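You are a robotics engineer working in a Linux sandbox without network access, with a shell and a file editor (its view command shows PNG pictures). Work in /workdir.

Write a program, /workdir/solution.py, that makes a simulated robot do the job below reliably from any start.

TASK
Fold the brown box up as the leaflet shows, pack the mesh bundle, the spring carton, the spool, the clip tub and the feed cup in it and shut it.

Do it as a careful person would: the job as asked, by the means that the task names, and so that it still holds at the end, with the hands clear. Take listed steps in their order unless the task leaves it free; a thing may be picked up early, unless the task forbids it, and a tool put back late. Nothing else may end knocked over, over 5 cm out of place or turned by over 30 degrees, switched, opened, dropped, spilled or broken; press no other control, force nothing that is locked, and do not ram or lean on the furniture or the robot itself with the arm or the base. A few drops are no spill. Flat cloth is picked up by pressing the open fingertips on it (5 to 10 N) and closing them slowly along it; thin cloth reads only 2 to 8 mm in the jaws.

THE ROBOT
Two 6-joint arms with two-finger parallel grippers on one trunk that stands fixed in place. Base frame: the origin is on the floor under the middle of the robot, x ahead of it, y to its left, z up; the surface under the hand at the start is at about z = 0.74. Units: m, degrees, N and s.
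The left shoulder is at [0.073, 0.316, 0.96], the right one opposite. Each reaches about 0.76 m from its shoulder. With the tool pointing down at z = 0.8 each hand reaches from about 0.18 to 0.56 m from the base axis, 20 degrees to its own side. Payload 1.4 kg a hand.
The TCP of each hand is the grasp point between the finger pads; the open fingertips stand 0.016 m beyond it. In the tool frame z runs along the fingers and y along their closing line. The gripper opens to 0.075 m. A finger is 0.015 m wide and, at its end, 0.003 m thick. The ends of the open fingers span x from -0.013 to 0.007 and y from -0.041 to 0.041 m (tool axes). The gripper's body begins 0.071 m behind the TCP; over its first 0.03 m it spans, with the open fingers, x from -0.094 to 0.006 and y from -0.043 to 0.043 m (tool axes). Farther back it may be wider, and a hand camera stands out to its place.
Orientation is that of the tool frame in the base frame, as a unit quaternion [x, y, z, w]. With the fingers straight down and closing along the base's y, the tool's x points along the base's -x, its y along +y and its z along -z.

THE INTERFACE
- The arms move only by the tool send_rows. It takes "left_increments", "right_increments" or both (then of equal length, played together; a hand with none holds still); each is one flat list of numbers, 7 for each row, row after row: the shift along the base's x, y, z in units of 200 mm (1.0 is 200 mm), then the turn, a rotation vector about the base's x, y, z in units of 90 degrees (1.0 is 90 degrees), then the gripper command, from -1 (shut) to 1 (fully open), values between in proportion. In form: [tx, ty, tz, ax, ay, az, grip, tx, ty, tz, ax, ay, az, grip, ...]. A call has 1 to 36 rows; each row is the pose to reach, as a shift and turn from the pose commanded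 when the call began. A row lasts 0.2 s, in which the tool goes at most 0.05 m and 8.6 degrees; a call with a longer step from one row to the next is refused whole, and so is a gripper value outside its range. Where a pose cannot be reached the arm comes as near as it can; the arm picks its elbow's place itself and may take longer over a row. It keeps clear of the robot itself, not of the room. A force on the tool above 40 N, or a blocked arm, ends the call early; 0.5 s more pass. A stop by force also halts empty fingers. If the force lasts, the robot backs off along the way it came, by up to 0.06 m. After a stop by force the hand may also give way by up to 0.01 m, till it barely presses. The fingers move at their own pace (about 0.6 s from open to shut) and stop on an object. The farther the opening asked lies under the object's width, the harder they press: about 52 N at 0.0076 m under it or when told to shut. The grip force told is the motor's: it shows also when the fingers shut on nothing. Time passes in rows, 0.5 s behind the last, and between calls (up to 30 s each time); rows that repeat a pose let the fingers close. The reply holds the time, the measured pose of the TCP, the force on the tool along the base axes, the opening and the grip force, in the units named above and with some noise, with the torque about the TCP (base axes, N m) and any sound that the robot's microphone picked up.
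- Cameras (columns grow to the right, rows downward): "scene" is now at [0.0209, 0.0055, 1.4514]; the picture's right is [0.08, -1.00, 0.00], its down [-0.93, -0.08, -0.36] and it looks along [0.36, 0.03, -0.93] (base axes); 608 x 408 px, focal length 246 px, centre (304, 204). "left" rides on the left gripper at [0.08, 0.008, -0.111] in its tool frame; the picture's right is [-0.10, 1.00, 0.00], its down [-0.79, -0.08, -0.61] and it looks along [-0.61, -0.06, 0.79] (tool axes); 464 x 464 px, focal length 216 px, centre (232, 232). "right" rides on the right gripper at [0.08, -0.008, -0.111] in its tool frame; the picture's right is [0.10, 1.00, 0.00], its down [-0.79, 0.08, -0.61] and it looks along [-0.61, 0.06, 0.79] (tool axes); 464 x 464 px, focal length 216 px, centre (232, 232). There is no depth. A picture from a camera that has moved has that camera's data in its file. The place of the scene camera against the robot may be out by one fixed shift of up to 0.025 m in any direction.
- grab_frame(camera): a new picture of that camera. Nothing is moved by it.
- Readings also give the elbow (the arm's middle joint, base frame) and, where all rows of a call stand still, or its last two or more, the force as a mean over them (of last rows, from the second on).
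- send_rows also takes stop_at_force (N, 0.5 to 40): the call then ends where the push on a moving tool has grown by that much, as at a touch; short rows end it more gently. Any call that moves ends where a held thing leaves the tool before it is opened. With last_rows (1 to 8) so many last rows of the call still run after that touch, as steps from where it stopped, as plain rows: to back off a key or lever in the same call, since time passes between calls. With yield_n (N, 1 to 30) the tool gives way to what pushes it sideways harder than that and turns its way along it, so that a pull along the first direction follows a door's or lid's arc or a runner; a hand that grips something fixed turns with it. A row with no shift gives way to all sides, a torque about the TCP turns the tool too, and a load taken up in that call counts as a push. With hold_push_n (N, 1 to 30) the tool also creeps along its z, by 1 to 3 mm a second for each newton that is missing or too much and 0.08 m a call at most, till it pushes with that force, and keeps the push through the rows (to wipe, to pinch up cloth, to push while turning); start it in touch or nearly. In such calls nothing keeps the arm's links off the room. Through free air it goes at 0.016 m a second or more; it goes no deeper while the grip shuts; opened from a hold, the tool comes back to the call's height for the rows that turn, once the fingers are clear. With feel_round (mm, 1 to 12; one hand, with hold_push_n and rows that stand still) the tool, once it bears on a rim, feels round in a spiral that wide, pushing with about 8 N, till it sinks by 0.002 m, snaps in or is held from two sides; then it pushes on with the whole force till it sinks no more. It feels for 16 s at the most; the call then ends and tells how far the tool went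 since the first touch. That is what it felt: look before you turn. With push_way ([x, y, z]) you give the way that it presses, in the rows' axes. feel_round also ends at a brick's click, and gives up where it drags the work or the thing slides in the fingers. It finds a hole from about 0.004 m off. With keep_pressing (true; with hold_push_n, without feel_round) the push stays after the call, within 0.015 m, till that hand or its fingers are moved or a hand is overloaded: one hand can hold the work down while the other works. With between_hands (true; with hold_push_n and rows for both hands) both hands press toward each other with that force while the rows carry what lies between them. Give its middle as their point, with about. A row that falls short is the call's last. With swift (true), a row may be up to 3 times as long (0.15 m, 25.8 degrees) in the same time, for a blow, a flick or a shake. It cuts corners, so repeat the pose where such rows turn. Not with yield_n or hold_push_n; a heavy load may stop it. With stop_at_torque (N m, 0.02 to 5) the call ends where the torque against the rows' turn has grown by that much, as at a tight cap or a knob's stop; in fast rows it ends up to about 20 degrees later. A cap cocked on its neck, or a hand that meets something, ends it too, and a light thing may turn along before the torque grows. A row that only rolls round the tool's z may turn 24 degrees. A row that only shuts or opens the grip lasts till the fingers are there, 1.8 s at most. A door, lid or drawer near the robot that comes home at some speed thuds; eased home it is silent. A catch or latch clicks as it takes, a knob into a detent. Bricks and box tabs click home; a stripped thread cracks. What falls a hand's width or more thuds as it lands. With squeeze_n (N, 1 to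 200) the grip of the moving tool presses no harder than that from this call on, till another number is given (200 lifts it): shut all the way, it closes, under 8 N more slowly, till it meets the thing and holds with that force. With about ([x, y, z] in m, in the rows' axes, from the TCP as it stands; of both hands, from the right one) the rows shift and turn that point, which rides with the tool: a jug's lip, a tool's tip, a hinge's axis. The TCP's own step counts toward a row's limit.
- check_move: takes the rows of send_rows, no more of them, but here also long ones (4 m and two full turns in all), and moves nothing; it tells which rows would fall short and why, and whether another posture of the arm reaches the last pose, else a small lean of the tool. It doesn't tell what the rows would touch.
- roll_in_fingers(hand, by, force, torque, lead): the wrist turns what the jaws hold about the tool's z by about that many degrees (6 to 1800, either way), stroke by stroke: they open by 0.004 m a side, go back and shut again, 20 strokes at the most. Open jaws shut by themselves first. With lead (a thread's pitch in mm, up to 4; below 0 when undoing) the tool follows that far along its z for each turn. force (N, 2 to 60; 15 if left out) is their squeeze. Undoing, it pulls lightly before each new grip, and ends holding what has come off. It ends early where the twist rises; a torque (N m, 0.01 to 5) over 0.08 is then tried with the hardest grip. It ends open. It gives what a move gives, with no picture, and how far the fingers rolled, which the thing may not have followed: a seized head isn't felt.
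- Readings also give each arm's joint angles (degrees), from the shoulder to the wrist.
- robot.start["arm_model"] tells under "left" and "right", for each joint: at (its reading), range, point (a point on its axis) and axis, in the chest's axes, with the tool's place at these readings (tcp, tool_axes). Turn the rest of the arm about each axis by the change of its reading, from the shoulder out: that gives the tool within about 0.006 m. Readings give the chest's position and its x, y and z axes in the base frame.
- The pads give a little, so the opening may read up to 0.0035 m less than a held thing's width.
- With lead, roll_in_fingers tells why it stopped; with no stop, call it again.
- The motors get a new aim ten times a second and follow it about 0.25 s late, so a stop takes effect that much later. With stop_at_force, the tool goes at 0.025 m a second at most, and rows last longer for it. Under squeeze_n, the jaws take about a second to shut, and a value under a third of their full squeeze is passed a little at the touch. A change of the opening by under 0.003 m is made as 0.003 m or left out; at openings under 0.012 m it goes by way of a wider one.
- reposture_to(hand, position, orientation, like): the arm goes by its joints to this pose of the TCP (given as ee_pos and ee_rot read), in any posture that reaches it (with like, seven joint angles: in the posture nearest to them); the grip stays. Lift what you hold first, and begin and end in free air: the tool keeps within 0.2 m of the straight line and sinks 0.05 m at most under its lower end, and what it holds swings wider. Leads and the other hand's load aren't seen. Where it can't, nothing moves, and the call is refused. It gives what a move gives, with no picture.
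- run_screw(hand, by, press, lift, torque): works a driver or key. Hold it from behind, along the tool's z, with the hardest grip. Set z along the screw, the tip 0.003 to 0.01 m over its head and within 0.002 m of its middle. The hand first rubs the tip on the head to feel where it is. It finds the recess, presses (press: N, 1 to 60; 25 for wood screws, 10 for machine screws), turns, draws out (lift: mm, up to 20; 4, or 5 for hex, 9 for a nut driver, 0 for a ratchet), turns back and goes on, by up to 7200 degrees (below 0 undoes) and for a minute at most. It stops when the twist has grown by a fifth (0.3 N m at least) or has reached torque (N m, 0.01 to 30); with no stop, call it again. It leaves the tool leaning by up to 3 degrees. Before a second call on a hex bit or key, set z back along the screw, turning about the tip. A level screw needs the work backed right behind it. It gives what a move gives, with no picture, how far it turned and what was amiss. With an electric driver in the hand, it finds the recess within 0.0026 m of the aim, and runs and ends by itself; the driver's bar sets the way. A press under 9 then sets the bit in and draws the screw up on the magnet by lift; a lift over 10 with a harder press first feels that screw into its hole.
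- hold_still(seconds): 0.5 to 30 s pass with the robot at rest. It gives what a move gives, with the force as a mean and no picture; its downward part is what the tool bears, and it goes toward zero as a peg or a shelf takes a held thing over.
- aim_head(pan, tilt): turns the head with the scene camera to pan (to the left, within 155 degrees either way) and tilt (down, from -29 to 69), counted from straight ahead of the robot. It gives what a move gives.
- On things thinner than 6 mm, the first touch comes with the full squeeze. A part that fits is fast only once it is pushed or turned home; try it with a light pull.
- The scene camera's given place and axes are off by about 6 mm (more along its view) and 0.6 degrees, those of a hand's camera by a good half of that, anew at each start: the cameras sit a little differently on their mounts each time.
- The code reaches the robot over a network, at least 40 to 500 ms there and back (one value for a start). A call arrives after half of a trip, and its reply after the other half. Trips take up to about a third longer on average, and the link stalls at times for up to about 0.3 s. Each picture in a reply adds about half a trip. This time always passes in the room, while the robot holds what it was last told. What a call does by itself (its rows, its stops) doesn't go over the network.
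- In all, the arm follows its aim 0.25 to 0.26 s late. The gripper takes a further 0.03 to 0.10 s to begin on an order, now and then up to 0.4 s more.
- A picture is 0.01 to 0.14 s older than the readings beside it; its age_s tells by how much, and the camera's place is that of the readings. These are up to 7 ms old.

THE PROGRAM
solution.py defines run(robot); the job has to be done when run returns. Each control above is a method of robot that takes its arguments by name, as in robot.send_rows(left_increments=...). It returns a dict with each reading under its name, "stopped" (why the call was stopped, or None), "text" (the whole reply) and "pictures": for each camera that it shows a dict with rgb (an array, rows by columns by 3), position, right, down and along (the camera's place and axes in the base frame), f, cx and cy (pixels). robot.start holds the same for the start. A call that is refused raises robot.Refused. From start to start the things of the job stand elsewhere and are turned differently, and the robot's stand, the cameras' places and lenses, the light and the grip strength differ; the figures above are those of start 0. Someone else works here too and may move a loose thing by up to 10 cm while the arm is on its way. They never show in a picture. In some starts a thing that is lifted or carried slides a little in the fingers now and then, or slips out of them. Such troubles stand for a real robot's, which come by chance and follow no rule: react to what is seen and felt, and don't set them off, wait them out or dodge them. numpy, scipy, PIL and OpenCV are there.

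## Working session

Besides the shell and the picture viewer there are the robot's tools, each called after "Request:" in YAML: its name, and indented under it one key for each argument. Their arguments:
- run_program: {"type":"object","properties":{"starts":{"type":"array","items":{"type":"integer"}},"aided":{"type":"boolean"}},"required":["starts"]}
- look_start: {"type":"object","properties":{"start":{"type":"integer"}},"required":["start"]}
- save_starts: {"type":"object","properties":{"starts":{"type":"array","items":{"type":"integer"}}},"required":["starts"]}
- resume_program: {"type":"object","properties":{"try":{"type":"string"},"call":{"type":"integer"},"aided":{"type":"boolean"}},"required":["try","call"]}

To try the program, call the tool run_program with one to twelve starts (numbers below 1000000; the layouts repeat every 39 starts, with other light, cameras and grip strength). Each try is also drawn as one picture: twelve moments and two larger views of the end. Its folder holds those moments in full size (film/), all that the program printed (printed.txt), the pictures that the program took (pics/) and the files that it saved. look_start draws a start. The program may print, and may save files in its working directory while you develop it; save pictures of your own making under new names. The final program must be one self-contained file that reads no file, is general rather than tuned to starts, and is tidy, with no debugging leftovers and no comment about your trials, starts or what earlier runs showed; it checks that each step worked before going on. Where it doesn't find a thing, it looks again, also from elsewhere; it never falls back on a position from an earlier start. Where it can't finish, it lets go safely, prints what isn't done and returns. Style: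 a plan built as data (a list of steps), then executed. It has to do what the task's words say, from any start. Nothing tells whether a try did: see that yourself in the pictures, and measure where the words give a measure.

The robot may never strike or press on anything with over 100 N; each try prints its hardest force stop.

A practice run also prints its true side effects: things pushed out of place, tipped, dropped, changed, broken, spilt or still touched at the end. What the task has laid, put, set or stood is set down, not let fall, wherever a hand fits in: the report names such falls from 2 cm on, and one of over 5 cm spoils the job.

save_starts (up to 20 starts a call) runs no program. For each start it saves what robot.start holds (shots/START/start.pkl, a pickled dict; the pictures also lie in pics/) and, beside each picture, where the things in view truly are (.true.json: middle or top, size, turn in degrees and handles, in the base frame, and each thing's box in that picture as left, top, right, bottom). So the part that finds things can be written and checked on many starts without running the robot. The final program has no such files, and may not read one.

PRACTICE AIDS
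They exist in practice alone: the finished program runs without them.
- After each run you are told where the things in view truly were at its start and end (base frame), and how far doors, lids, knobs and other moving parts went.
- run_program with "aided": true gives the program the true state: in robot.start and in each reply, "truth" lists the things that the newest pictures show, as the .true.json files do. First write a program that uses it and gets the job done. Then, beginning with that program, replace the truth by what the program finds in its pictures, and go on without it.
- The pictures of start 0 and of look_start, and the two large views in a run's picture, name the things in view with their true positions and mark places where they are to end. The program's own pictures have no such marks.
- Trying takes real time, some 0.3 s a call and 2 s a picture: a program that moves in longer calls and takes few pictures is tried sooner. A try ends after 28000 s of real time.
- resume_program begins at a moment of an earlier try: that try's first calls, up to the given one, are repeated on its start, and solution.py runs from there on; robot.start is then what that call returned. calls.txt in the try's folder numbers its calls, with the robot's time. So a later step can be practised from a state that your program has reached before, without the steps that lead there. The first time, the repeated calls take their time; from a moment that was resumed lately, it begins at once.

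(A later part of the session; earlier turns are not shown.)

```bash
cd /workdir; cat src/00_head.py src/05_box.py src/10_rig.py
```

```text
"""Fold the mailer box, pack five things in it and shut it."""
import contextlib
import re

import cv2
import numpy as np
from scipy.spatial.transform import Rotation

TABLE = 0.74
HALF_TABLE = 0.6        # from the table's middle to the wall at either end
MM = 0.001
X, Y, Z = np.eye(3)
HANDS = ('left', 'right')
SIDE = {'left': 1, 'right': -1}
OTHER = {'left': 'right', 'right': 'left'}


class Failed(Exception):
    """An attempt at a step went wrong."""


# ---------------------------------------------------------------- geometry

def unit(v):
    v = np.asarray(v, float)
    return v / np.linalg.norm(v)


def turn(vec):
    return cv2.Rodrigues(np.asarray(vec, float))[0]


def rot(axis, degrees):
    return turn(unit(axis) * np.radians(degrees))


def rotvec(R):
    return Rotation.from_matrix(R).as_rotvec()


def pose(p=(0, 0, 0), R=np.eye(3)):
    T = np.eye(4)
    T[:3, :3], T[:3, 3] = R, p
    return T


def inv(T):
    return pose(-T[:3, :3].T @ T[:3, 3], T[:3, :3].T)


def apply(T, points):
    return np.asarray(points, float) @ T[:3, :3].T + T[:3, 3]


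def axes(z, x):
    """The rotation with this z axis and its x axis as near to x as can be."""
    z = unit(z)
    x = unit(np.asarray(x, float) - z * (z @ x))
    return np.column_stack([x, np.cross(z, x), z])


def about(point, axis, degrees):
    R = rot(axis, degrees)
    return pose(np.asarray(point) - R @ point, R)


def nudged(T, twist):
    """T shifted by twist[:3] and turned about its own origin by twist[3:]."""
    return pose(T[:3, 3] + twist[:3], turn(twist[3:]) @ T[:3, :3])


def shifted(T, shift):
    return pose(T[:3, 3] + shift, T[:3, :3])


def twist_to(A, B):
    return np.r_[B[:3, 3] - A[:3, 3], rotvec(B[:3, :3] @ A[:3, :3].T)]


def cross(a, b):
    return np.stack([a[..., 1] * b[..., 2] - a[..., 2] * b[..., 1],
                     a[..., 2] * b[..., 0] - a[..., 0] * b[..., 2],
                     a[..., 0] * b[..., 1] - a[..., 1] * b[..., 0]], -1)


def polar(degrees):
    return np.array([np.cos(np.radians(degrees)), np.sin(np.radians(degrees))])


def bearing(v):
    return np.degrees(np.arctan2(v[1], v[0]))


def slopes(function, at):
    here = function(at)
    return np.array([(function(at + 1e-5 * e) - here) / 1e-5 for e in np.eye(len(at))]).T


DOWN = axes(-Z, -X)


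# ---------------------------------------------------------------- the arms

JOINTS = [0, 1, 3, 4, 5, 6]
FRICTION = np.array([0.24, 0.65, 0.55, 0.38, 0.42, 0.35])   # degrees that a joint trails its aim
PLAY = np.array([0.18, 0.05, 0.04, 0.05, 0.07, 0.04])       # degrees of backlash, each way
STIFFNESS = np.array([80, 80, 80, 10, 10, 10])              # N m a radian
TIP = np.array([0.002, 0, 0.0155])                          # the end of the shut fingers, tool frame
SAG = np.array([0.0, 0.07, 0.05, 0.55, 0.35, 0.0])          # degrees for each N m of weight
HAND_BALLS = MM * np.array([                                # the hand as balls: x, y, z, radius
    (0, 30, 0, 16), (0, -30, 0, 16), (-14, 36, -28, 24), (-14, -36, -28, 24), (-35, 38, -58, 30), (-35, -38, -58, 30),
    (-72, 25, -78, 34), (-72, -25, -78, 34), (-18, 25, -84, 34), (-18, -25, -84, 34), (-44, 0, -125, 40),
    (-44, 0, -166, 42), (25, 0, -135, 22), (82, 0, -118, 34)])


class Arm:
    """Kinematics of one arm; angles in degrees."""

    def __init__(self, start, hand):
        model = start['arm_model'][hand]
        chest = pose(start['chest position'], np.array(start['chest axes']).T)
        self.side, self.zero = SIDE[hand], np.array(model['at'])[JOINTS]
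        self.low, self.high = np.array(model['range'])[JOINTS].T
        self.points = apply(chest, np.array(model['point'])[JOINTS])
        self.axes = np.array([chest[:3, :3] @ unit(model['axis'][j]) for j in JOINTS])
        tool = Rotation.from_matrix(np.array(model['tool_axes']).T).as_matrix()
        self.tool = chest @ pose(model['tcp'], tool)

    def chain(self, q):
        """The tool's pose, and a point on and the direction of each joint's axis."""
        R, t = np.eye(3), np.zeros(3)
        points, dirs = np.empty((6, 3)), np.empty((6, 3))
        for j, angle in enumerate(np.radians(q - self.zero)):
            points[j], dirs[j] = R @ self.points[j] + t, R @ self.axes[j]
            Q = turn(dirs[j] * angle)
            R, t = Q @ R, Q @ (t - points[j]) + points[j]
        return pose(t, R) @ self.tool, points, dirs

    def fk(self, q):
        return self.chain(q)[0]

    def jacobian(self, q, point=(0, 0, 0)):
        T, points, dirs = self.chain(q)
        return np.vstack([cross(dirs, apply(T, point) - points).T, dirs.T])

    def strain(self, q, wrench):
        """How far the aim must lie beyond q for the fingertips to put this force and torque on things."""
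        return np.degrees(self.jacobian(q, TIP).T @ wrench / STIFFNESS) if np.any(wrench) else 0

    def ik(self, goal, q, rounds=30):
        """Joint angles near q for this pose, and how far they miss it (m)."""
        weight = np.array([1, 1, 1, 0.15, 0.15, 0.15])
        for _ in range(rounds):
            T, points, dirs = self.chain(q)
            miss = weight * np.r_[goal[:3, 3] - T[:3, 3], cv2.Rodrigues(goal[:3, :3] @ T[:3, :3].T)[0].ravel()]
            if miss @ miss < 1e-9:
                break
            J = weight[:, None] * np.vstack([cross(dirs, T[:3, 3] - points).T, dirs.T])
            step = np.degrees(np.linalg.solve(J.T @ J + 2e-5 * np.eye(6), J.T @ miss))
            q = np.clip(q + step * min(1, 25 / (abs(step).max() + 1e-9)), self.low, self.high)
        return q, np.linalg.norm(miss)

    def posture(self, T):
        """Joint angles for a pose or an array of poses, and the degrees left to the nearest joint limit
        or to a straight elbow (below 0: out of reach)."""
        x, z = T[..., :3, 0], T[..., :3, 2]
        wrist = T[..., :3, 3] - 0.044 * x - 0.1662 * z - self.points[0]
        swing = np.arctan2(wrist[..., 1], wrist[..., 0])
        ahead = np.stack([np.cos(swing), np.sin(swing), 0 * swing], -1)
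        pitch = np.arctan2(-z[..., 2], (z * ahead).sum(-1))
        yaw = np.arcsin(np.clip(cross(ahead, z)[..., 2], -1, 1))
        under = -np.sin(pitch)[..., None] * ahead - np.cos(pitch)[..., None] * Z
        roll = np.arctan2((cross(under, x) * z).sum(-1), (under * x).sum(-1))
        out = np.hypot(wrist[..., 0], wrist[..., 1]) - 0.02 - 0.0741 * np.cos(pitch)
        up = wrist[..., 2] - 0.0409 + 0.0741 * np.sin(pitch)
        upper, fore, span = 0.264, 0.2523, np.hypot(out, up)
        bend = np.arccos(np.clip((span ** 2 - upper ** 2 - fore ** 2) / (2 * upper * fore), -1, 1))
        shoulder = np.arctan2(out, up) - np.arctan2(fore * np.sin(bend), upper + fore * np.cos(bend))
        elbow = bend + np.radians(13.8)
        q = np.degrees(np.stack([-self.side * swing, shoulder, elbow, pitch - shoulder - elbow + np.pi / 2,
                                 np.pi / 2 + self.side * yaw, -self.side * roll], -1))
        room = np.minimum(q - self.low, self.high - q).min(-1)
        return q, np.minimum(room, np.degrees(bend) - 15 - 1000 * np.maximum(0, span - upper - fore))

    def room(self, path):
        """The least room to the joint limits along a path."""
        return self.posture(np.array(path))[1].min(-1)

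    def balls(self, T):
        """The hand and the arm as balls (x, y, z, radius) for a pose or an array of poses."""
        q = np.radians(self.posture(T)[0])
        ahead = np.stack([np.cos(q[..., 0]), -self.side * np.sin(q[..., 0]), 0 * q[..., 0]], -1)
        shoulder = self.points[0] + 0.02 * ahead + 0.0409 * Z
        elbow = shoulder + 0.264 * (np.sin(q[..., 1:2]) * ahead + np.cos(q[..., 1:2]) * Z)
        pitch = q[..., 1:4].sum(-1, keepdims=True) - np.pi / 2
        hand = np.swapaxes(T[..., :3, :3] @ HAND_BALLS[:, :3].T + T[..., :3, 3:], -1, -2)
        knuckle = hand[..., 11, :] - 0.0741 * (np.cos(pitch) * ahead - np.sin(pitch) * Z)
        motor = hand[..., 11, :] + 0.065 * (np.sin(pitch) * ahead + np.cos(pitch) * Z)
        links = np.stack([motor] + [a + t * (b - a) for a, b in ((shoulder, elbow), (elbow, knuckle)) for t in np.linspace(0.2, 1, 5)], -2)
        radii = np.r_[HAND_BALLS[:, 3], 0.043, [0.05] * 4, 0.07, 0.06, [0.045] * 4]
        middles = np.concatenate([hand, links], -2)
        return np.concatenate([middles, np.broadcast_to(radii[:, None], middles.shape[:-1] + (1,))], -1)

    def sag(self, q):
        """How far the joints give under the arm's weight."""
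        T, points, dirs = self.chain(q)
        places = np.array([(points[1] + points[2]) / 2, (points[2] + points[3]) / 2, (points[3] + points[4]) / 2,
                           points[5], apply(T, [-0.028, 0, -0.1])])
        masses = np.array([1.2, 1.0, 0.45, 0.4, 0.78])
        borne = np.arange(1, 6)[None] >= np.arange(6)[:, None]
        levers = cross(places[None] - points[:, None], -9.81 * Z) * (borne * masses)[..., None]
        return SAG * (levers.sum(1) * dirs).sum(1)


# ---------------------------------------------------------------- the box

CARD = 0.003


class Panel:
    """A piece of the blank. Millimetres on the flat blank: x to its right, y toward the lid."""

    def __init__(self, parent, crease, out, corners):
        self.parent = parent
        self.crease, self.out = np.r_[np.multiply(crease, MM), CARD / 2], np.r_[out, 0.0]
        self.axis = np.cross(self.out, Z)
        self.corners = np.array(corners) * MM
        self.length = ((self.corners - self.crease[:2]) @ self.out[:2]).max()


def both_ways(half):
    return half + [(-x, y) for x, y in half[::-1]]


PANELS = {
    'base': Panel(None, (0, 0), (1, 0), both_ways([(91.5, -86.7), (91.5, 86.7)])),
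    'front wall': Panel('base', (0, -86.7), (0, -1), both_ways([(92, -129.6), (92, -86.7)])),
    'wall top': Panel('front wall', (0, -129.6), (0, -1), both_ways([(89, -136.2), (89, -129.6)])),
    'inner wall': Panel('wall top', (0, -136.2), (0, -1), both_ways([(86.2, -176.6), (89, -136.2)])),
    'back wall': Panel('base', (0, 86.7), (0, 1), both_ways([(92, 86.7), (92, 129.7)])),
    'lid': Panel('back wall', (0, 129.7), (0, 1), both_ways([(87, 129.7), (87, 286.3), (82, 292.7)])),
    'lid flap': Panel('lid', (0, 292.7), (0, 1), both_ways([(82, 292.7), (70.5, 327.4)]))}
for end, sign in (('right', 1), ('left', -1)):
    for name, parent, crease, out, corners in (
            ('side', 'base', (91.5, 0), (1, 0), [(91.5, -83.4), (134.7, -83.4), (134.7, 83.4), (91.5, 83.4)]),
            ('front ear', end + ' side', (114, -83.4), (0, -1),
             [(94.7, -138.2), (122.8, -138.2), (133, -118.1), (133, -83.4), (94.7, -83.4)]),
            ('back ear', end + ' side', (114, 83.4), (0, 1),
             [(94.7, 83.4), (133, 83.4), (133, 114.4), (122.8, 134.6), (94.7, 134.6)]),
            ('lid wing', 'lid', (87, 215), (1, 0),
             [(87, 136), (98, 139.9), (107.8, 150), (114.9, 160.9), (122, 175), (122, 272.7), (87, 286.3)])):
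        PANELS[end + ' ' + name] = Panel(parent, np.multiply(crease, (sign, 1)), np.multiply(out, (sign, 1)),
                                         [(sign * x, y) for x, y in corners[::sign]])
NAMES = list(PANELS)
HINGE = {name: 32 + k for k, name in enumerate(NAMES) if k}      # where the estimate keeps each fold's angle
FOLDS = slice(33, 32 + len(NAMES))
CARRIES = np.eye(len(NAMES), dtype=bool)                         # [a, b]: panel b turns with panel a
for k, name in enumerate(NAMES[1:], 1):
    CARRIES[:, k] |= CARRIES[:, NAMES.index(PANELS[name].parent)]


def panel_frames(folds):
    """For each panel, the motion that takes it from the flat blank to its place in the box's frame."""
    frames = [np.eye(4)]
    for name, fold in zip(NAMES[1:], folds):
        panel = PANELS[name]
        R = turn(panel.axis * fold)
        frames.append(frames[NAMES.index(panel.parent)] @ pose(panel.crease - R @ panel.crease, R))
    return np.array(frames)


def panel_corners(folds):
    return [apply(F, np.c_[panel.corners, np.full(len(panel.corners), CARD / 2)])
            for F, panel in zip(panel_frames(folds), PANELS.values())]


def flat_pose(place):
    return pose([place[0], place[1], TABLE], turn(place[2] * Z))


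# ---------------------------------------------------------------- calibration and motion

OFFSET = {'left': slice(0, 6), 'right': slice(12, 18)}      # joint offsets, radians
MOUNT = {'left': slice(6, 12), 'right': slice(18, 24), 'scene': slice(24, 30)}
BOX = slice(30, 33)                                         # x, y, yaw
SLACK = np.array([0.125, 0.38])                              # farther from its aim than this, an arm counts as blocked


def wrench(push):
    """Forces, filled up with zero torques where they have none."""
    push = np.asarray(push, float)
    return push if push.shape[-1] == 6 else np.concatenate([push, 0 * push], -1)


def plate_room(T):
    """How far the robot, by its own reckoning, finds the hand's body from its plate; for a pose or an array of poses."""
    body = T[..., :3, :] @ np.array([(x, y, z, 1) for x in (-0.094, 0.006) for y in (-0.06, 0.06) for z in (-0.071, -0.12)]).T
    return body[..., 0, :].min(-1) + np.maximum(0, body[..., 2, :].min(-1) - 0.9) - 0.171


class Rig:
    """The robot, with a running estimate of its own errors and of the box's place."""

    def __init__(self, robot):
        self.robot = robot
        self.arm = {h: Arm(robot.start, h) for h in HANDS}
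        self.state = np.zeros(33 + len(HINGE))
        arm = [0.012] * 3 + [0.035] * 3 + [0.003] * 3 + [0.006] * 3
        self.cov = np.diag(np.square(arm + arm + [0.015] * 3 + [0.012] * 3 + [1, 1, 1] + [0.001] * len(HINGE)))
        self.q, self.play, self.read = {}, {h: np.zeros(6) for h in HANDS}, {}
        self.edge, self.middle, self.leaflet = 0.2, 0.0, np.array([1.0, 0, 0, 0])
        self.white, self.places, self.clicks, self.caution = {}, {}, 0, 0.015
        self.take(robot.start)
        self.aim = dict(self.read)
        self.lead = {h: np.zeros(6) for h in HANDS}
        self.goal = {h: self.tool(h) for h in HANDS}
        self.grip = {h: 0.075 for h in HANDS}
        self.push = {h: np.zeros(6) for h in HANDS}
        self.adrift = set(HANDS)

    def take(self, reply):
        """Note the readings of a reply."""
        self.reply = {name: value for name, value in reply.items() if name not in ('pictures', 'truth')}
        self.clicks += sum(line.count('click') for line in reply.get('text', '').split('\n') if line.startswith('heard'))
        for h in HANDS:
            self.read[h] = pose(reply[h + '_ee_pos'], Rotation.from_quat(reply[h + '_ee_rot']).as_matrix())
            q = self.arm[h].ik(self.read[h], np.array(reply[h + '_joint angles'])[JOINTS], 4)[0]
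            self.play[h] = np.clip(self.play[h] - (q - self.q.get(h, q)), -PLAY, PLAY)
            self.q[h] = q
        return reply

    def error(self, h, q, state=None):
        """True joint angles minus read ones, backlash apart."""
        return np.degrees((self.state if state is None else state)[OFFSET[h]]) + self.arm[h].sag(q)

    def tool(self, h, state=None):
        """Where the tool truly is."""
        return self.arm[h].fk(self.q[h] + self.play[h] + self.error(h, self.q[h], state))

    def force(self, h):
        return np.array(self.reply[h + '_ft_force'])

    def width(self, h):
        return self.reply[h + '_grip_width']

    def box(self, state=None):
        return flat_pose((self.state if state is None else state)[BOX])

    def angle(self, name):
        return np.degrees(self.state[HINGE[name]])

    def expect(self, angles):
        for name, angle in angles.items():
            self.state[HINGE[name]] = np.radians(angle)

    def doubt(self, part, spread):
        """Allow for a change in this part of the estimate."""
        index = np.arange(len(self.state))[part]
        self.cov[index, index] += np.square(spread)

    def camera(self, shot, state=None):
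        """Where a picture was truly taken from."""
        state = self.state if state is None else state
        mount = nudged(np.eye(4), state[MOUNT[shot.name]])
        if shot.name == 'scene':
            return shot.given @ mount
        arm = self.arm[shot.name]
        true = arm.fk(shot.q + shot.play + self.error(shot.name, shot.q, state))
        return true @ inv(arm.fk(shot.q)) @ shot.given @ mount

    def look(self, name):
        return Shot(self, name, self.robot.grab_frame(camera=name)['pictures'][name])

    def send(self, aims, grips, loose=False, **options):
        """Play lists of aims (poses as the robot reads them), 36 rows a call. A stop is a failure, unless it is
        only the other hand's or, with loose, the robot's finding that something has left the fingers."""
        aims, grips, stops = {h: list(aims[h]) for h in aims}, {h: list(grips[h]) for h in aims}, 0
        while any(aims.values()):
            self.fill_in(aims, grips)
            rows = {h + '_increments': [float(v) for T, grip in zip(aims[h][:36], grips[h]) for v in np.r_[
                twist_to(self.aim[h], T) / np.repeat([0.2, np.pi / 2], 3), np.clip(grip / 0.0375 - 1, -1, 1)]] for h in aims}
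            reply = self.take(self.robot.send_rows(**rows, **options))
            stopped = reply['stopped'] or next((words for words in ('out of reach', 'leant on something') if words in reply['text']), None)
            self.caution += 0.012 * ('leant on something' in reply['text'])
            row = re.search(r'row (\d+)', stopped or '')
            done = int(row.group(1)) if row else min(36, *map(len, aims.values()))
            for h in aims:
                self.aim[h], self.grip[h] = aims[h][done - 1], grips[h][done - 1]
                aims[h], grips[h] = aims[h][done:], grips[h][done:]
            if stopped:
                stops += 1
                harmless = loose if 'left the tool' in stopped else ' hand)' in stopped and not any(h + ' hand)' in stopped for h in aims)
                for h, back in self.after_stop(stopped, aims, harmless and stops < 8).items():
                    if h in aims:
                        aims[h], grips[h] = back + aims[h], [self.grip[h]] * len(back) + grips[h]
                    else:
                        self.send({h: back}, {h: [self.grip[h]] * len(back)})

    def after_stop(self, stopped, moving, carry_on):
        """A stop sets the aims to where the hands are. Tells the ways back to the former aims."""
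        ways, self.adrift = {}, set(HANDS)
        for h in HANDS:
            if h in moving or h + ' hand)' in stopped or np.linalg.norm(self.force(h)) < 0.5 * np.linalg.norm(self.push[h][:3]):
                ways[h] = [nudged(self.read[h], k / 6 * twist_to(self.read[h], self.aim[h])) for k in range(1, 7)]
                self.aim[h] = self.read[h]
                if not carry_on:
                    self.goal[h], self.lead[h], self.push[h] = self.tool(h), np.zeros(6), np.zeros(6)
        if not carry_on:
            raise Failed(stopped)
        return ways

    def fill_in(self, aims, grips):
        """Put rows between aims that lie farther apart than a row can go."""
        k = 0
        while k < len(next(iter(aims.values()))):
            before = {h: aims[h][k - 1] if k else self.aim[h] for h in aims}
            moves = {h: twist_to(before[h], aims[h][k]) for h in aims}
            if any(np.linalg.norm(m[:3]) > 0.047 or np.linalg.norm(m[3:]) > 0.138 for m in moves.values()):
                for h in aims:
                    aims[h].insert(k, nudged(before[h], moves[h] / 2))
                    grips[h].insert(k, grips[h][k])
            else:
                k += 1

    def allowed(self, h, q):
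        """The aim for these joint angles, kept within what the robot accepts."""
        arm = self.arm[h]
        aim = arm.fk(np.clip(q, arm.low + 1, arm.high - 1))
        return shifted(aim, max(0, -plate_room(aim)) * X)

    def anchor_aim(self, h):
        """After a stop the robot's aim is not known exactly: set it anew. The hand must be in free air."""
        if h in self.adrift:
            try:
                self.take(self.robot.reposture_to(hand=h, position=list(self.aim[h][:3, 3]), like=self.reply[h + '_joint angles'],
                                                  orientation=list(Rotation.from_matrix(self.aim[h][:3, :3]).as_quat())))
                self.adrift.discard(h)
            except self.robot.Refused:
                pass

    def follow(self, paths, grips=None, pushes=None, step=0.03, rest=1, lead=True, **options):
        """Take each hand through its list of true poses; the lists are played together."""
        paths = {h: [self.goal[h]] + list(path) for h, path in paths.items()}
        grips = {h: np.broadcast_to((grips or {}).get(h, self.grip[h]), len(paths[h]) - 1) for h in paths}
        pushes = {h: np.vstack([self.push[h], np.broadcast_to(wrench((pushes or {}).get(h, np.zeros(3))), (len(paths[h]) - 1, 6))])
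                  for h in paths}
        aims, widths = {h: [] for h in paths}, {h: [] for h in paths}
        q = {h: self.arm[h].ik(self.goal[h], self.q[h])[0] for h in paths}
        for k in range(len(next(iter(grips.values())))):
            moves = {h: twist_to(path[k], path[k + 1]) for h, path in paths.items()}
            count = max(max(np.linalg.norm(m[:3]) / step, np.linalg.norm(m[3:]) / min(0.115, 8 * step),
                            np.linalg.norm((pushes[h][k + 1] - pushes[h][k]) * [1, 1, 1, 5, 5, 5]) / 3) for h, m in moves.items())
            for share in np.linspace(0, 1, max(1, int(np.ceil(count))) + 1)[1:]:
                for h in paths:
                    new = self.arm[h].ik(nudged(paths[h][k], share * moves[h]), q[h])[0]
                    if lead:
                        self.lead[h] = np.clip(self.lead[h] + 3 * (new - q[h]) * FRICTION, -FRICTION - PLAY, FRICTION + PLAY)
                    q[h] = new
                    strain = self.arm[h].strain(new, pushes[h][k] + share * (pushes[h][k + 1] - pushes[h][k]))
                    if np.any(strain):
                        lag = twist_to(self.arm[h].fk(new), self.arm[h].fk(new + strain)).reshape(2, 3)
                        strain /= max(1, *np.linalg.norm(lag, axis=1) / SLACK)
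                    aims[h].append(self.allowed(h, new - self.error(h, new) + self.lead[h] + strain))
                    widths[h].append(grips[h][k])
        for h in paths:
            aims[h] += aims[h][-1:] * rest
            widths[h] += widths[h][-1:] * rest
            self.goal[h], self.push[h] = paths[h][-1], pushes[h][-1]
        self.send(aims, widths, **options)

    def go(self, h, *path, grip=None, push=(0, 0, 0), **options):
        self.follow({h: path}, None if grip is None else {h: grip}, {h: push}, **options)

    def gap(self, h, path, other=None):
        """The least distance between this arm on a path and the other arm."""
        mine = self.arm[h].balls(np.array(path)).reshape(-1, 1, 4)
        its = self.arm[OTHER[h]].balls(self.goal[OTHER[h]] if other is None else other)
        return (np.linalg.norm(mine[..., :3] - its[:, :3], axis=-1) - mine[..., 3] - its[:, 3]).min()

    def clearance(self, h, path):
        """The least distance of the hand on a path from the robot's plate and from the leaflet, and of the arm from the walls."""
        x, y, z, radius = np.moveaxis(self.arm[h].balls(np.array(path)), -1, 0)
        foot, skew, right, left = self.leaflet
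        hand = np.arange(x.shape[-1]) <= len(HAND_BALLS)
        plate = np.hypot(np.maximum(0, x - 0.15), np.maximum(0, abs(z - 0.87) - 0.02))
        leaflet = np.linalg.norm(np.maximum(0, [0.87 * (foot + skew * y - x) + 0.5 * (z - TABLE), right - y, y - left]), axis=0)
        wall = HALF_TABLE - abs(y - self.middle) - self.caution
        return min((np.minimum(plate, leaflet) - radius)[..., hand].min(), (wall - radius).min(), plate_room(np.array(path)).min() - 0.008)

    def ease(self, h, path):
        """How much room a path leaves to joint limits and obstacles: 10 is ample, below 0 too little."""
        return min(10, self.arm[h].room(path), 500 * self.gap(h, path), 3 + 500 * self.clearance(h, path))

    def travel(self, h, T, height=0.1, grip=None, step=0.04):
        """Go up to this height over the table, across, round the other arm if need be, and down to T."""
        def raised(T):
            return shifted(T, max(0, TABLE + height - T[2, 3]) * Z)

        def sweep(A, B):
            first, last = arm.posture(A)[0], arm.posture(B)[0]
            return [raised(arm.fk(q)) for q in np.linspace(first, last, 2 + int(abs(last - first).max() / 5.5))[1:-1]] + [B]

        arm, start, end, ways = self.arm[h], raised(self.goal[h]), raised(T), []
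        if h in self.adrift:
            self.go(h, start, rest=0)
            self.anchor_aim(h)
        for aside in (0, 0.06, 0.12, 0.2):
            stops = [start] + [shifted(A, aside * unit([-0.4, SIDE[h], 0])) for A in (start, end) if aside] + [end]
            way = [start] + [P for A, B in zip(stops, stops[1:]) for P in sweep(A, B)]
            ways.append((min(0.02, self.gap(h, way), 0.015 + self.clearance(h, way)), -aside, way))
        self.go(h, *max(ways, key=lambda w: w[:2])[2], T, grip=grip, step=step, loose=True)

    def force_along(self, h, path, grips, points, most=14, gain=0.9):
        """Take a point of the tool along a path, pushing harder wherever it falls behind."""
        force = self.push[h][:3]
        for T, grip, point in zip(path, np.broadcast_to(grips, len(path)), np.broadcast_to(points, (len(path), 3))):
            push = np.r_[force, np.cross(T[:3, :3] @ (point - TIP), force)]
            self.go(h, T, grip=grip, push=push, step=0.012, rest=0, loose=True)
            J = self.arm[h].jacobian(self.q[h], point)[:3]
            miss = apply(T, point) - apply(self.tool(h), point)
            force = force + gain * np.linalg.solve(J / STIFFNESS @ J.T, miss)
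            force *= min(1, most / np.linalg.norm(force))

    def settle(self, h, within=0.001, rounds=3):
        """Work off what friction has left of the way to the goal."""
        arm = self.arm[h]
        for _ in range(rounds):
            miss = twist_to(self.tool(h), self.goal[h])
            if np.linalg.norm(miss[:3]) < within:
                break
            J = np.radians(arm.jacobian(self.q[h])) * np.array([1, 1, 1, 0.05, 0.05, 0.05])[:, None]
            need = np.linalg.solve(J.T @ J + 1e-7 * np.eye(6), J.T @ (miss * [1, 1, 1, 0.05, 0.05, 0.05]))
            aim = arm.ik(self.aim[h], self.q[h])[0]
            ahead = aim - self.q[h]
            slack = np.where(ahead * need < 0, -ahead + np.sign(need) * 0.6 * FRICTION, 0) * (abs(need) > 0.12)
            aim = aim + np.clip(need, -1.2, 1.2) + slack
            true = arm.ik(self.goal[h], self.q[h])[0]
            self.lead[h] = aim - true + self.error(h, true)
            self.send({h: [self.allowed(h, aim)] * 2}, {h: [self.grip[h]] * 2})
```

```bash
cd /workdir; cat src/30_moves.py src/50_front.py src/70_plan.py
```

```text
# ---------------------------------------------------------------- common moves

HOME = {h: pose([0.235, 0.365 * SIDE[h], 1.07], rot(Y, -25) @ DOWN) for h in HANDS}


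def tool_at(tip, R):
    return pose(tip - R @ TIP, R)


def wrench_at(T, point, force):
    return np.r_[force, np.cross(point - apply(T, TIP), force)]


def hand_for(rig, y):
    """The hand on the side of the box's lid (y > 0) or of its front."""
    return 'left' if y * rig.box()[1, 1] > 0 else 'right'


def headroom(rig):
    """A height at which the fingertips pass over the box."""
    return max(0.085, 0.04 + max(corners[:, 2].max() for corners in panel_corners(rig.state[FOLDS])))


def park(rig, *hands):
    for h in hands:
        if np.linalg.norm(twist_to(rig.goal[h], HOME[h])) > 0.001:
            rig.travel(h, HOME[h], headroom(rig) if h == hand_for(rig, 1) else 0.1)


def withdraw(rig, h, far=0.08):
    """Take the load off a hand and draw it back along its fingers."""
    T = rig.goal[h]
    rig.go(h, T, shifted(T, 0.006 * Z), shifted(T, 0.01 * Z - far * T[:3, 2]), loose=True)


def leaning(rig, y, lean):
    """The hand leaning toward the box's lid (y > 0) or front, with its camera toward the robot."""
    across = rig.box()[:3, 0]
    return rot(across, -lean * np.sign(y)) @ axes(-Z, -np.sign(across[0]) * across)


def bear_down(rig, h, T, opening, force):
    park(rig, OTHER[h])
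    rig.travel(h, shifted(T, 0.012 * Z), 0.09, opening)
    rig.go(h, T, T, push=[np.zeros(3), -force * Z], step=0.006)


def pin_lid(rig):
    """Hold the flat lid down with the shut fingers."""
    bear_down(rig, hand_for(rig, 1), tool_at(apply(rig.box(), [0, 0.22, 0]), leaning(rig, 1, 35)), 0.0, 20)


def hold_base(rig, y, lean, force):
    """Hold the base down with the open fingers, leaning away from the other hand."""
    box = rig.box()
    R = box[:3, :3] @ rot(X, -lean * np.sign(y)) @ axes(-Z, np.sign(y) * Y)
    bear_down(rig, hand_for(rig, y), tool_at(apply(box, [0, y, 0]), R), 0.075, force)


def observe(rig, camera, *loose):
    """Bring the estimate of the box up to date; loose is as for fit_box."""
    rig.doubt(BOX, [0.003, 0.003, 0.02])
    rig.doubt(FOLDS, 0.03 * (rig.state[FOLDS] > 0.05))
    rig.doubt([HINGE[name] for name, _, _ in loose], 0.5)
    shot = rig.look(camera)
    if fit_box(rig, shot, loose):
        return
    rig.doubt(BOX, [0.05, 0.05, 0.3])
    wide = shot if camera == 'scene' else rig.look('scene')
    found = fit_box(rig, wide, loose, match_box(rig, wide, 0.13, np.arange(-40, 41, 2)))
    if camera != 'scene':
        found |= fit_box(rig, shot, loose) or not found and fit_box(rig, shot, loose, match_box(rig, shot, 0.1, np.arange(-20, 21, 2)))
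    if not found:
        raise Failed('the box is not to be made out')


# ---------------------------------------------------------------- looking round

def find_blank(rig):
    """Move the arms out of view, and find the blank and the table's edge."""
    rig.follow({h: [HOME[h]] for h in HANDS}, step=0.04)
    rig.take(rig.robot.aim_head(pan=0, tilt=62))
    shot = rig.look('scene')
    rig.state[BOX] = 0.42, 0.05, 0
    rig.state[BOX] = match_box(rig, shot, 0.3, np.r_[-60:61:3, 120:241:3])
    if not fit_box(rig, shot):
        raise Failed('the blank is not to be made out')
    find_table(rig, shot)


def calibrate(rig, h):
    """Look at the blank from several sides, to learn where this hand truly is."""
    s, fitted = SIDE[h], 0
    rig.look(h)
    middle = np.r_[np.clip(rig.state[BOX][0], 0.35, 0.46), rig.state[BOX][1], TABLE]
    for shift, yaw, lean in (((-0.04, 0.06, 0.15), 45, (0, -10)), ((-0.03, 0.02, 0.08), 90, (-20, 0)), ((-0.05, -0.04, 0.08), 10, (-25, 0)),
                             ((0, 0, 0.08), 50, (10, -25)), ((-0.05, 0.05, 0.07), 110, (0, 0))):
        T = pose(middle + np.multiply(shift, [1, s, 1]), turn(np.radians([lean[0] * s, lean[1], 0])) @ rot(Z, -s * yaw) @ DOWN)
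        while rig.arm[h].room([T]) < 3 and T[0, 3] > 0.25:
            T = shifted(T, 0.01 * unit((rig.arm[h].points[0] - T[:3, 3]) * [1, 1, 0]))
        rig.travel(h, T, 0.07)
        shot = rig.look(h)
        fitted += fitted > 0 and fit_box(rig, shot) or fit_box(rig, shot, (), match_box(rig, shot, 0.12, np.arange(-12, 13, 1.5)))
    park(rig, h)
    if fitted < 4:
        observe(rig, 'scene')
        raise Failed('the %s hand does not see the blank well' % h)


def facing(rig):
    """1 when the lid lies to the robot's left, else -1."""
    return 1 if np.cos(rig.state[BOX][2]) > 0 else -1


def named(rig, name):
    """The panel that 'near' or 'far' in its name stands for."""
    near, far = HANDS[::facing(rig)]
    return name.replace('near', near).replace('far', far)


def work_place(rig):
    """Where both hands can best work on the blank. It stays short of the leaflet, with room for a finger
    beyond the far side or wing while that is the next to be folded."""
    toward, rim = facing(rig), np.vstack(panel_corners(rig.state[FOLDS]))
    if rig.angle(named(rig, 'far side')) < 45:
        rim = np.vstack([rim, [toward * 0.148, 0, 0]])
    elif rig.angle('front wall') > 80 and rig.angle(named(rig, 'far lid wing')) < 45:
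        rim = np.vstack([rim, [toward * 0.135, 0.215, 0]])
    across = 0.25 * rig.middle - 0.11 * toward
    x, y = toward * rim[:, 0], toward * rim[:, 1] + across
    foot, skew, right, left = rig.leaflet
    room = foot + skew * y - x - 0.005 + np.maximum(0, np.maximum(right - y, y - left) - 0.03)
    return np.array([min(max(0.39, rig.edge + 0.103), room.min()), across, np.pi * (toward < 0)])


def packing_place(rig):
    return np.array([min(max(0.33, rig.edge + 0.078), work_place(rig)[0]), 0.3 * rig.middle, work_place(rig)[2]])


def way_to(rig, place, overturn=1.0):
    """The box's places on a slide to this one; it turns about the middle of the blank."""
    start, middle = rig.state[BOX], np.array([0, 0.075, 0])
    ends = apply(flat_pose(start), middle), apply(flat_pose(place), middle)
    yaws = start[2] + np.linspace(0, 1, 8) * ((place[2] - start[2] + np.pi) % (2 * np.pi) - np.pi)
    return [np.r_[(point - turn(yaw * Z) @ middle)[:2], yaw + (overturn - 1) * (yaw - start[2])] for point, yaw in zip(np.linspace(*ends, 8), yaws)]


def is_at(rig, place, within):
    way = way_to(rig, place)
    return np.linalg.norm((way[-1] - way[0]) * [1, 1, 0.15]) < within


def drag_box(rig, place, force=15):
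    """Slide the box under two fingertips. It turns less than they do, and only while it moves,
    so a turn on the spot goes out and back."""
    way = [flat_pose(p) for p in way_to(rig, place, 1.4)]
    spots = [(x, y) for y in ((0.03, 0.2, -0.02) if rig.angle('back wall') < 10 else (-0.01,)) for x in (0, 0.035, -0.035)]
    holds = [(h, tool_at(np.array([*spot, 0]), axes(-Z, [*polar(a), 0]))) for spot in spots for h in HANDS for a in range(0, 360, 45)
             if a % 180 == 0 or spot[0] == 0 or rig.angle('left side') < 5]
    h, hold = max(holds, key=lambda c: min(10, rig.arm[c[0]].room([B @ c[1] for B in way]), 500 * rig.clearance(c[0], [B @ c[1] for B in way])))
    park(rig, OTHER[h])
    rig.travel(h, shifted(way[0] @ hold, 0.06 * Z), headroom(rig), 0.075)
    observe(rig, h)
    way = [flat_pose(p) for p in way_to(rig, place, 1.4)]
    bear_down(rig, h, way[0] @ hold, 0.075, force)
    level, hold = way[0] @ hold, inv(way[0]) @ rig.tool(h)
    path = [B @ hold for B in way]
    whole = twist_to(path[0], path[-1])
    if np.linalg.norm(whole[:2]) < 0.4 * abs(whole[5]):
        path = [shifted(T, 0.009 * swing * SIDE[h] * Y) for T, swing in zip(path, (0, 1.3, 2.6, 4, 3, 2, 1, 0))]
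    friction, ahead, tilt = 0.25 * force, 0.0, rotvec(level[:3, :3] @ path[0][:3, :3].T) * [1, 1, 0]
    for T in path[1:] + path[-1:] * 2:
        shift = twist_to(rig.tool(h), T)[:3] * [1, 1, 0]
        if np.linalg.norm(shift) > 0.003:
            push = friction * unit(shift) - force * Z
            rig.go(h, rig.goal[h], nudged(T, np.r_[0, 0, 0, tilt + ahead * Z]), push=push, step=0.012)
            miss = twist_to(rig.tool(h), T)
            friction, ahead = np.clip(friction + 150 * miss[:3] @ unit(shift), 1, 0.55 * force), np.clip(ahead + 0.6 * miss[5], -0.06, 0.06)
    rig.state[BOX] = *(rig.tool(h) @ inv(hold))[:2, 3], way_to(rig, place)[-1][2]
    rig.doubt(BOX, [0.005, 0.005, 0.2 * whole[5]])
    rig.go(h, rig.tool(h), push=-force * Z, rest=0, step=0.006)
    withdraw(rig, h, 0.06)
    observe(rig, h)


def slide_box(rig, where):
    """Bring the box to the place that where tells."""
    for within in (0.013, 0.013, 0.018):
        if not is_at(rig, where(rig), within):
            drag_box(rig, where(rig))
    if not is_at(rig, where(rig), 0.028):
        raise Failed('the box does not follow')


LOCKED = {'front wall': 89.4, 'wall top': 79.5, 'inner wall': 99.5,
          'left side': 88.7, 'right side': 88.7, 'left front ear': 90, 'right front ear': 90}


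class End:
    """The hand that works on the chain of three panels at the box's front or back, with its camera toward the robot."""

    def __init__(self, rig, y, names):
        self.rig, self.hand, self.y, self.names = rig, hand_for(rig, y), y, names

    @property
    def out(self):
        return self.y * self.rig.box()[:3, 1]

    @property
    def axis(self):
        return self.y * self.rig.box()[:3, 0]

    @property
    def upright(self):
        return leaning(self.rig, self.y, 0)

    def frames(self, *angles):
        """The three panels' frames at these folds."""
        folds, index = self.rig.state[FOLDS].copy(), [NAMES.index(name) for name in self.names]
        folds[np.subtract(index, 1)] = np.radians(angles)
        return self.rig.box() @ panel_frames(folds)[index]

    def tool(self, tip, lean, aside=0.0):
        """The hand leaning inward, with the middle between its fingertips so far outward from a point."""
        R = rot(self.axis, lean)
        return tool_at(tip + aside * R @ self.out, R @ self.upright)

    def pinch(self, where, opening, *loose, dip=0):
        """Look, then go over a panel's free edge to the pose that where tells, and shut the jaws.
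        The way in is flatter than the fingers by dip degrees."""
        rig, h = self.rig, self.hand
        rig.travel(h, shifted(where(), -0.045 * where()[:3, 2]), 0.1, 0.06)
        observe(rig, h, *loose)
        T = where()
        outside = shifted(T, -0.04 * rot(self.axis, -dip) @ T[:3, 2])
        rig.go(h, outside, grip=opening, step=0.012)
        rig.go(h, T, step=0.012)
        rig.settle(h, 0.002, 2)
        rig.go(h, T, grip=0.0, rest=4)

    def play(self, steps):
        for T, opening, push in steps:
            self.rig.go(self.hand, T, grip=opening, push=push, step=0.01, loose=True)


class Front(End):
    def __init__(self, rig):
        super().__init__(rig, -1, ('front wall', 'wall top', 'inner wall'))

    def crease(self):
        """Pinch the inner wall, press its crease on the table and turn it far over."""
        rig, h = self.rig, self.hand

        def step(fold):
            frame, aside = self.frames(0, rig.angle('wall top'), fold - rig.angle('wall top'))[2], 0.027 * self.upright[:, 0]
            T = self.tool(apply(frame, [0, -0.156, CARD / 2]) + aside, fold - 90)
            push = wrench_at(T, apply(frame, PANELS['inner wall'].crease) + aside, -18 * Z)
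            return T, 0.0, push + np.r_[0, 0, 0, 0.17 * self.axis * (fold > 43)]

        def first():
            return max(42, rig.angle('wall top') + rig.angle('inner wall'))
        self.pinch(lambda: step(first())[0], 0.028, ('inner wall', 0, 90), dip=min(42, 1.7 * (first() - rig.angle('inner wall'))))
        steps = [step(fold) for fold in np.linspace(first(), 132, 9)]
        self.play(steps + [(step(98)[0], 0.0, np.zeros(6)), (step(87)[0], 0.03, np.zeros(6))])
        rig.go(h, shifted(rig.goal[h], 0.06 * Z), shifted(rig.goal[h], 0.065 * Z), grip=[0.03, 0.075], rest=2)
        observe(rig, h, ('inner wall', 0, 100))

    def lift(self):
        """Pinch the inner wall and lift the front wall by it."""
        rig, h = self.rig, self.hand

        def step(wall):
            top, rise = rig.angle('wall top'), rig.angle('wall top') + rig.angle('inner wall') - 90
            lean = np.interp(wall, [0, 46], [rise, min(16, rise + 46)])
            frames = self.frames(wall, top, lean + 90 - wall - top)
            T = self.tool(apply(frames[2], [0, -0.156, CARD / 2]), lean)
            return T, 0.0, wrench_at(T, apply(frames[2], PANELS['inner wall'].crease), 4.5 * frames[0][:3, 2] * (wall > 0))
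        self.pinch(lambda: step(rig.angle('front wall'))[0], 0.03)
        steps = [step(wall) for wall in np.linspace(rig.angle('front wall'), 46, 6)]
        self.play(steps + [(step(28)[0], 0.0, np.zeros(6)), (step(28)[0], 0.045, np.zeros(6))])
        rig.go(h, shifted(rig.goal[h], 0.05 * Z), shifted(rig.goal[h], 0.06 * Z), grip=[0.045, 0.075], rest=2)
        observe(rig, h, ('front wall', 0, 50))

    def roll(self):
        """Push the front wall up with one finger, and roll the inner wall over it with the other."""
        rig, h = self.rig, self.hand
        line, steps, aside = self.upright.T @ self.out, [], 0.05 * self.upright[:, 0]
        for wall in np.r_[np.arange(rig.angle('front wall') - 4, 86, 7), 89]:
            outer = apply(self.frames(wall, 0, 0)[0], [0, np.interp(wall, [30, 80], [-0.1235, -0.117]), -0.002]) + aside
            steps.append((self.tool(outer, np.interp(wall, [35, 80], [-48, -62]), -0.0375), 0.075))
        steps += [(self.tool(outer, -62, -w / 2), w) for w in (0.068, 0.061, 0.054, 0.047)]
        for inner in np.arange(54, 178, 8):
            top = 1.8 * max(0, inner - 135)
            tip = apply(self.frames(89, top, inner - top)[2], [0, -0.165, -0.001]) + aside
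            lean = min(-2, -np.degrees(np.arctan2((tip - outer)[2], (outer - tip) @ self.out)))
            opening = (outer - tip) @ self.out / np.cos(np.radians(lean))
            steps.append((self.tool(tip, lean, opening / 2), opening))
        path, grips = zip(*steps)
        rig.travel(h, shifted(path[0], 0.04 * self.out + 0.012 * Z), 0.12, 0.075)
        rig.go(h, path[0], step=0.01)
        rig.force_along(h, path[1:], grips[1:], [TIP + w / 2 * line for w in grips[1:]])
        for opening in (0.009, 0.006, 0.003):
            rig.go(h, rig.goal[h], grip=opening, rest=3, loose=True)

    def seat(self):
        """Clamp the doubled wall low down, and press its top with the edge of the gripper's body till the tabs click."""
        rig, h, heard = self.rig, self.hand, self.rig.clicks

        def at(height, opening, pitch):
            T = self.tool(apply(rig.box(), [0, -0.0885, height]) + 0.05 * self.upright[:, 0], 0, -opening / 2)
            return about(apply(T, TIP), T[:3, 1], pitch) @ T
        now = apply(rig.tool(h), TIP)[2] - TABLE
        for opening, height, pitch in ((0.013, 0.028, 3), (0.016, 0.02, 6), (0.019, 0.012, 9), (0.019, 0.012, 12)):
            rig.go(h, at(min(now, height), opening, pitch), grip=opening, push=-3 * Z, step=0.005, loose=True)
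        for opening in (0.012, 0.005, 0.0085):
            rig.go(h, at(0.012, max(opening, 0.01), 12), grip=opening, push=-3 * Z, step=0.005, rest=3, loose=True)
        now = apply(rig.tool(h), TIP)[2] - TABLE
        touch = np.degrees(np.arccos((0.0485 - now) / 0.129)) - 48
        for pitch, force in ((-7, 3), (-3, 3), (0, 4), (2, 10), (2, 16), (2, 22), (2, 28), (4, 31)):
            if rig.clicks < heard + 2:
                T = at(now, 0.01, touch + pitch)
                rig.go(h, T, push=wrench_at(T, apply(T, [-0.094, 0, -0.071]), -force * Z), step=0.01, rest=2, loose=True)
        T = at(now, 0.01, 15)
        rig.go(h, T, step=0.01, loose=True)
        rig.go(h, T, shifted(T, 0.06 * Z), shifted(T, 0.07 * Z), grip=[0.03, 0.03, 0.075], step=0.015, rest=2, loose=True)


def crease_inner_wall(rig):
    pin_lid(rig)
    Front(rig).crease()
    withdraw(rig, hand_for(rig, 1))
    if rig.angle('inner wall') < 58:
        raise Failed('the inner wall springs back')


def raise_front(rig):
    hold_base(rig, 0.04, 33, 23)
    for _ in range(3):
        if rig.angle('front wall') < 14:
            Front(rig).lift()
    if rig.angle('front wall') < 14:
        raise Failed('the front wall stays flat')


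def lock_front(rig):
    if not rig.push[hand_for(rig, 1)].any():
        observe(rig, 'scene', ('front wall', 10, 92), ('wall top', 0, 85), ('inner wall', 55, 105))
        if rig.angle('front wall') > 75:
            return rig.expect(LOCKED)
        hold_base(rig, 0.04, 33, 23)
    front, heard = Front(rig), rig.clicks
    front.roll()
    front.seat()
    rig.expect(LOCKED if rig.clicks > heard else {'front wall': 50, 'wall top': 25, 'inner wall': 72})
    observe(rig, front.hand, ('front wall', 20, 92))
    withdraw(rig, OTHER[front.hand])
    if rig.angle('front wall') < 72:
        raise Failed('the tabs have not caught')
    rig.expect(LOCKED)


# ---------------------------------------------------------------- the plan

PLAN = [
    ('find the blank', find_blank),
    *[('calibrate the %s hand' % h, calibrate, h) for h in HANDS],
    ('survey the table', survey),
    *[('get the %s out of the way' % name, put_aside, name) for name in THINGS],
    ('square the blank', slide_box, work_place),
    ('start the inner wall\'s crease', break_inner_crease),
    *[('fold the %s up' % name, fold_panel, name, 83, 153) for name in ('far side', 'near side')],
    ('square the blank', slide_box, work_place),
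    ('turn the front ears in', fold_ears, 'front', 77, 160, 0.008),
    ('crease the inner wall', crease_inner_wall),
    *[('straighten the %s' % name, straighten_side, name) for name in ('far side', 'near side')],
    ('raise the front wall', raise_front),
    ('roll the inner wall over and lock its tabs', lock_front),
    ('square the box', slide_box, work_place),
    ('turn the back ears in', fold_ears, 'back', 85, 165, 0.026),
    *[('fold the %s' % name, fold_panel, name, 83, 165) for name in ('far lid wing', 'near lid wing', 'lid flap')],
    ('raise the back wall', raise_back),
    ('bring the box between the hands', slide_box, packing_place),
    *[('pack the %s' % name, pack, name) for name in BERTHS],
    ('shut the lid', shut_lid)]
TRIES = 4


def let_go(rig):
    """Free both hands from whatever they touch and take them out of the way."""
    for h in sorted(HANDS, key=lambda h: rig.push[h].any()) * 2:
        with contextlib.suppress(Failed, rig.robot.Refused):
            if rig.goal[h][2, 3] < TABLE + 0.09:
                opening = min(0.075, rig.width(h) + 0.03) if rig.width(h) > 0.0015 or not rig.push[h].any() else 0.0
                rig.go(h, rig.goal[h], grip=opening, push=rig.push[h], squeeze_n=200, rest=3, loose=True)
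                rig.go(h, rig.goal[h], shifted(rig.goal[h], 0.06 * Z), step=0.012, loose=True)
            park(rig, h)


def execute(rig, plan):
    for k, (text, action, *arguments) in enumerate(plan):
        for attempt in range(TRIES):
            try:
                if attempt:
                    let_go(rig)
                    if rig.places:
                        observe(rig, 'scene')
                action(rig, *arguments)
                break
            except (Failed, rig.robot.Refused) as trouble:
                print('%s: %s' % (text, trouble))
        else:
            let_go(rig)
            print('Not done: ' + '; '.join(step[0] for step in plan[k:]))
            return


def run(robot):
    execute(Rig(robot), PLAN)
```

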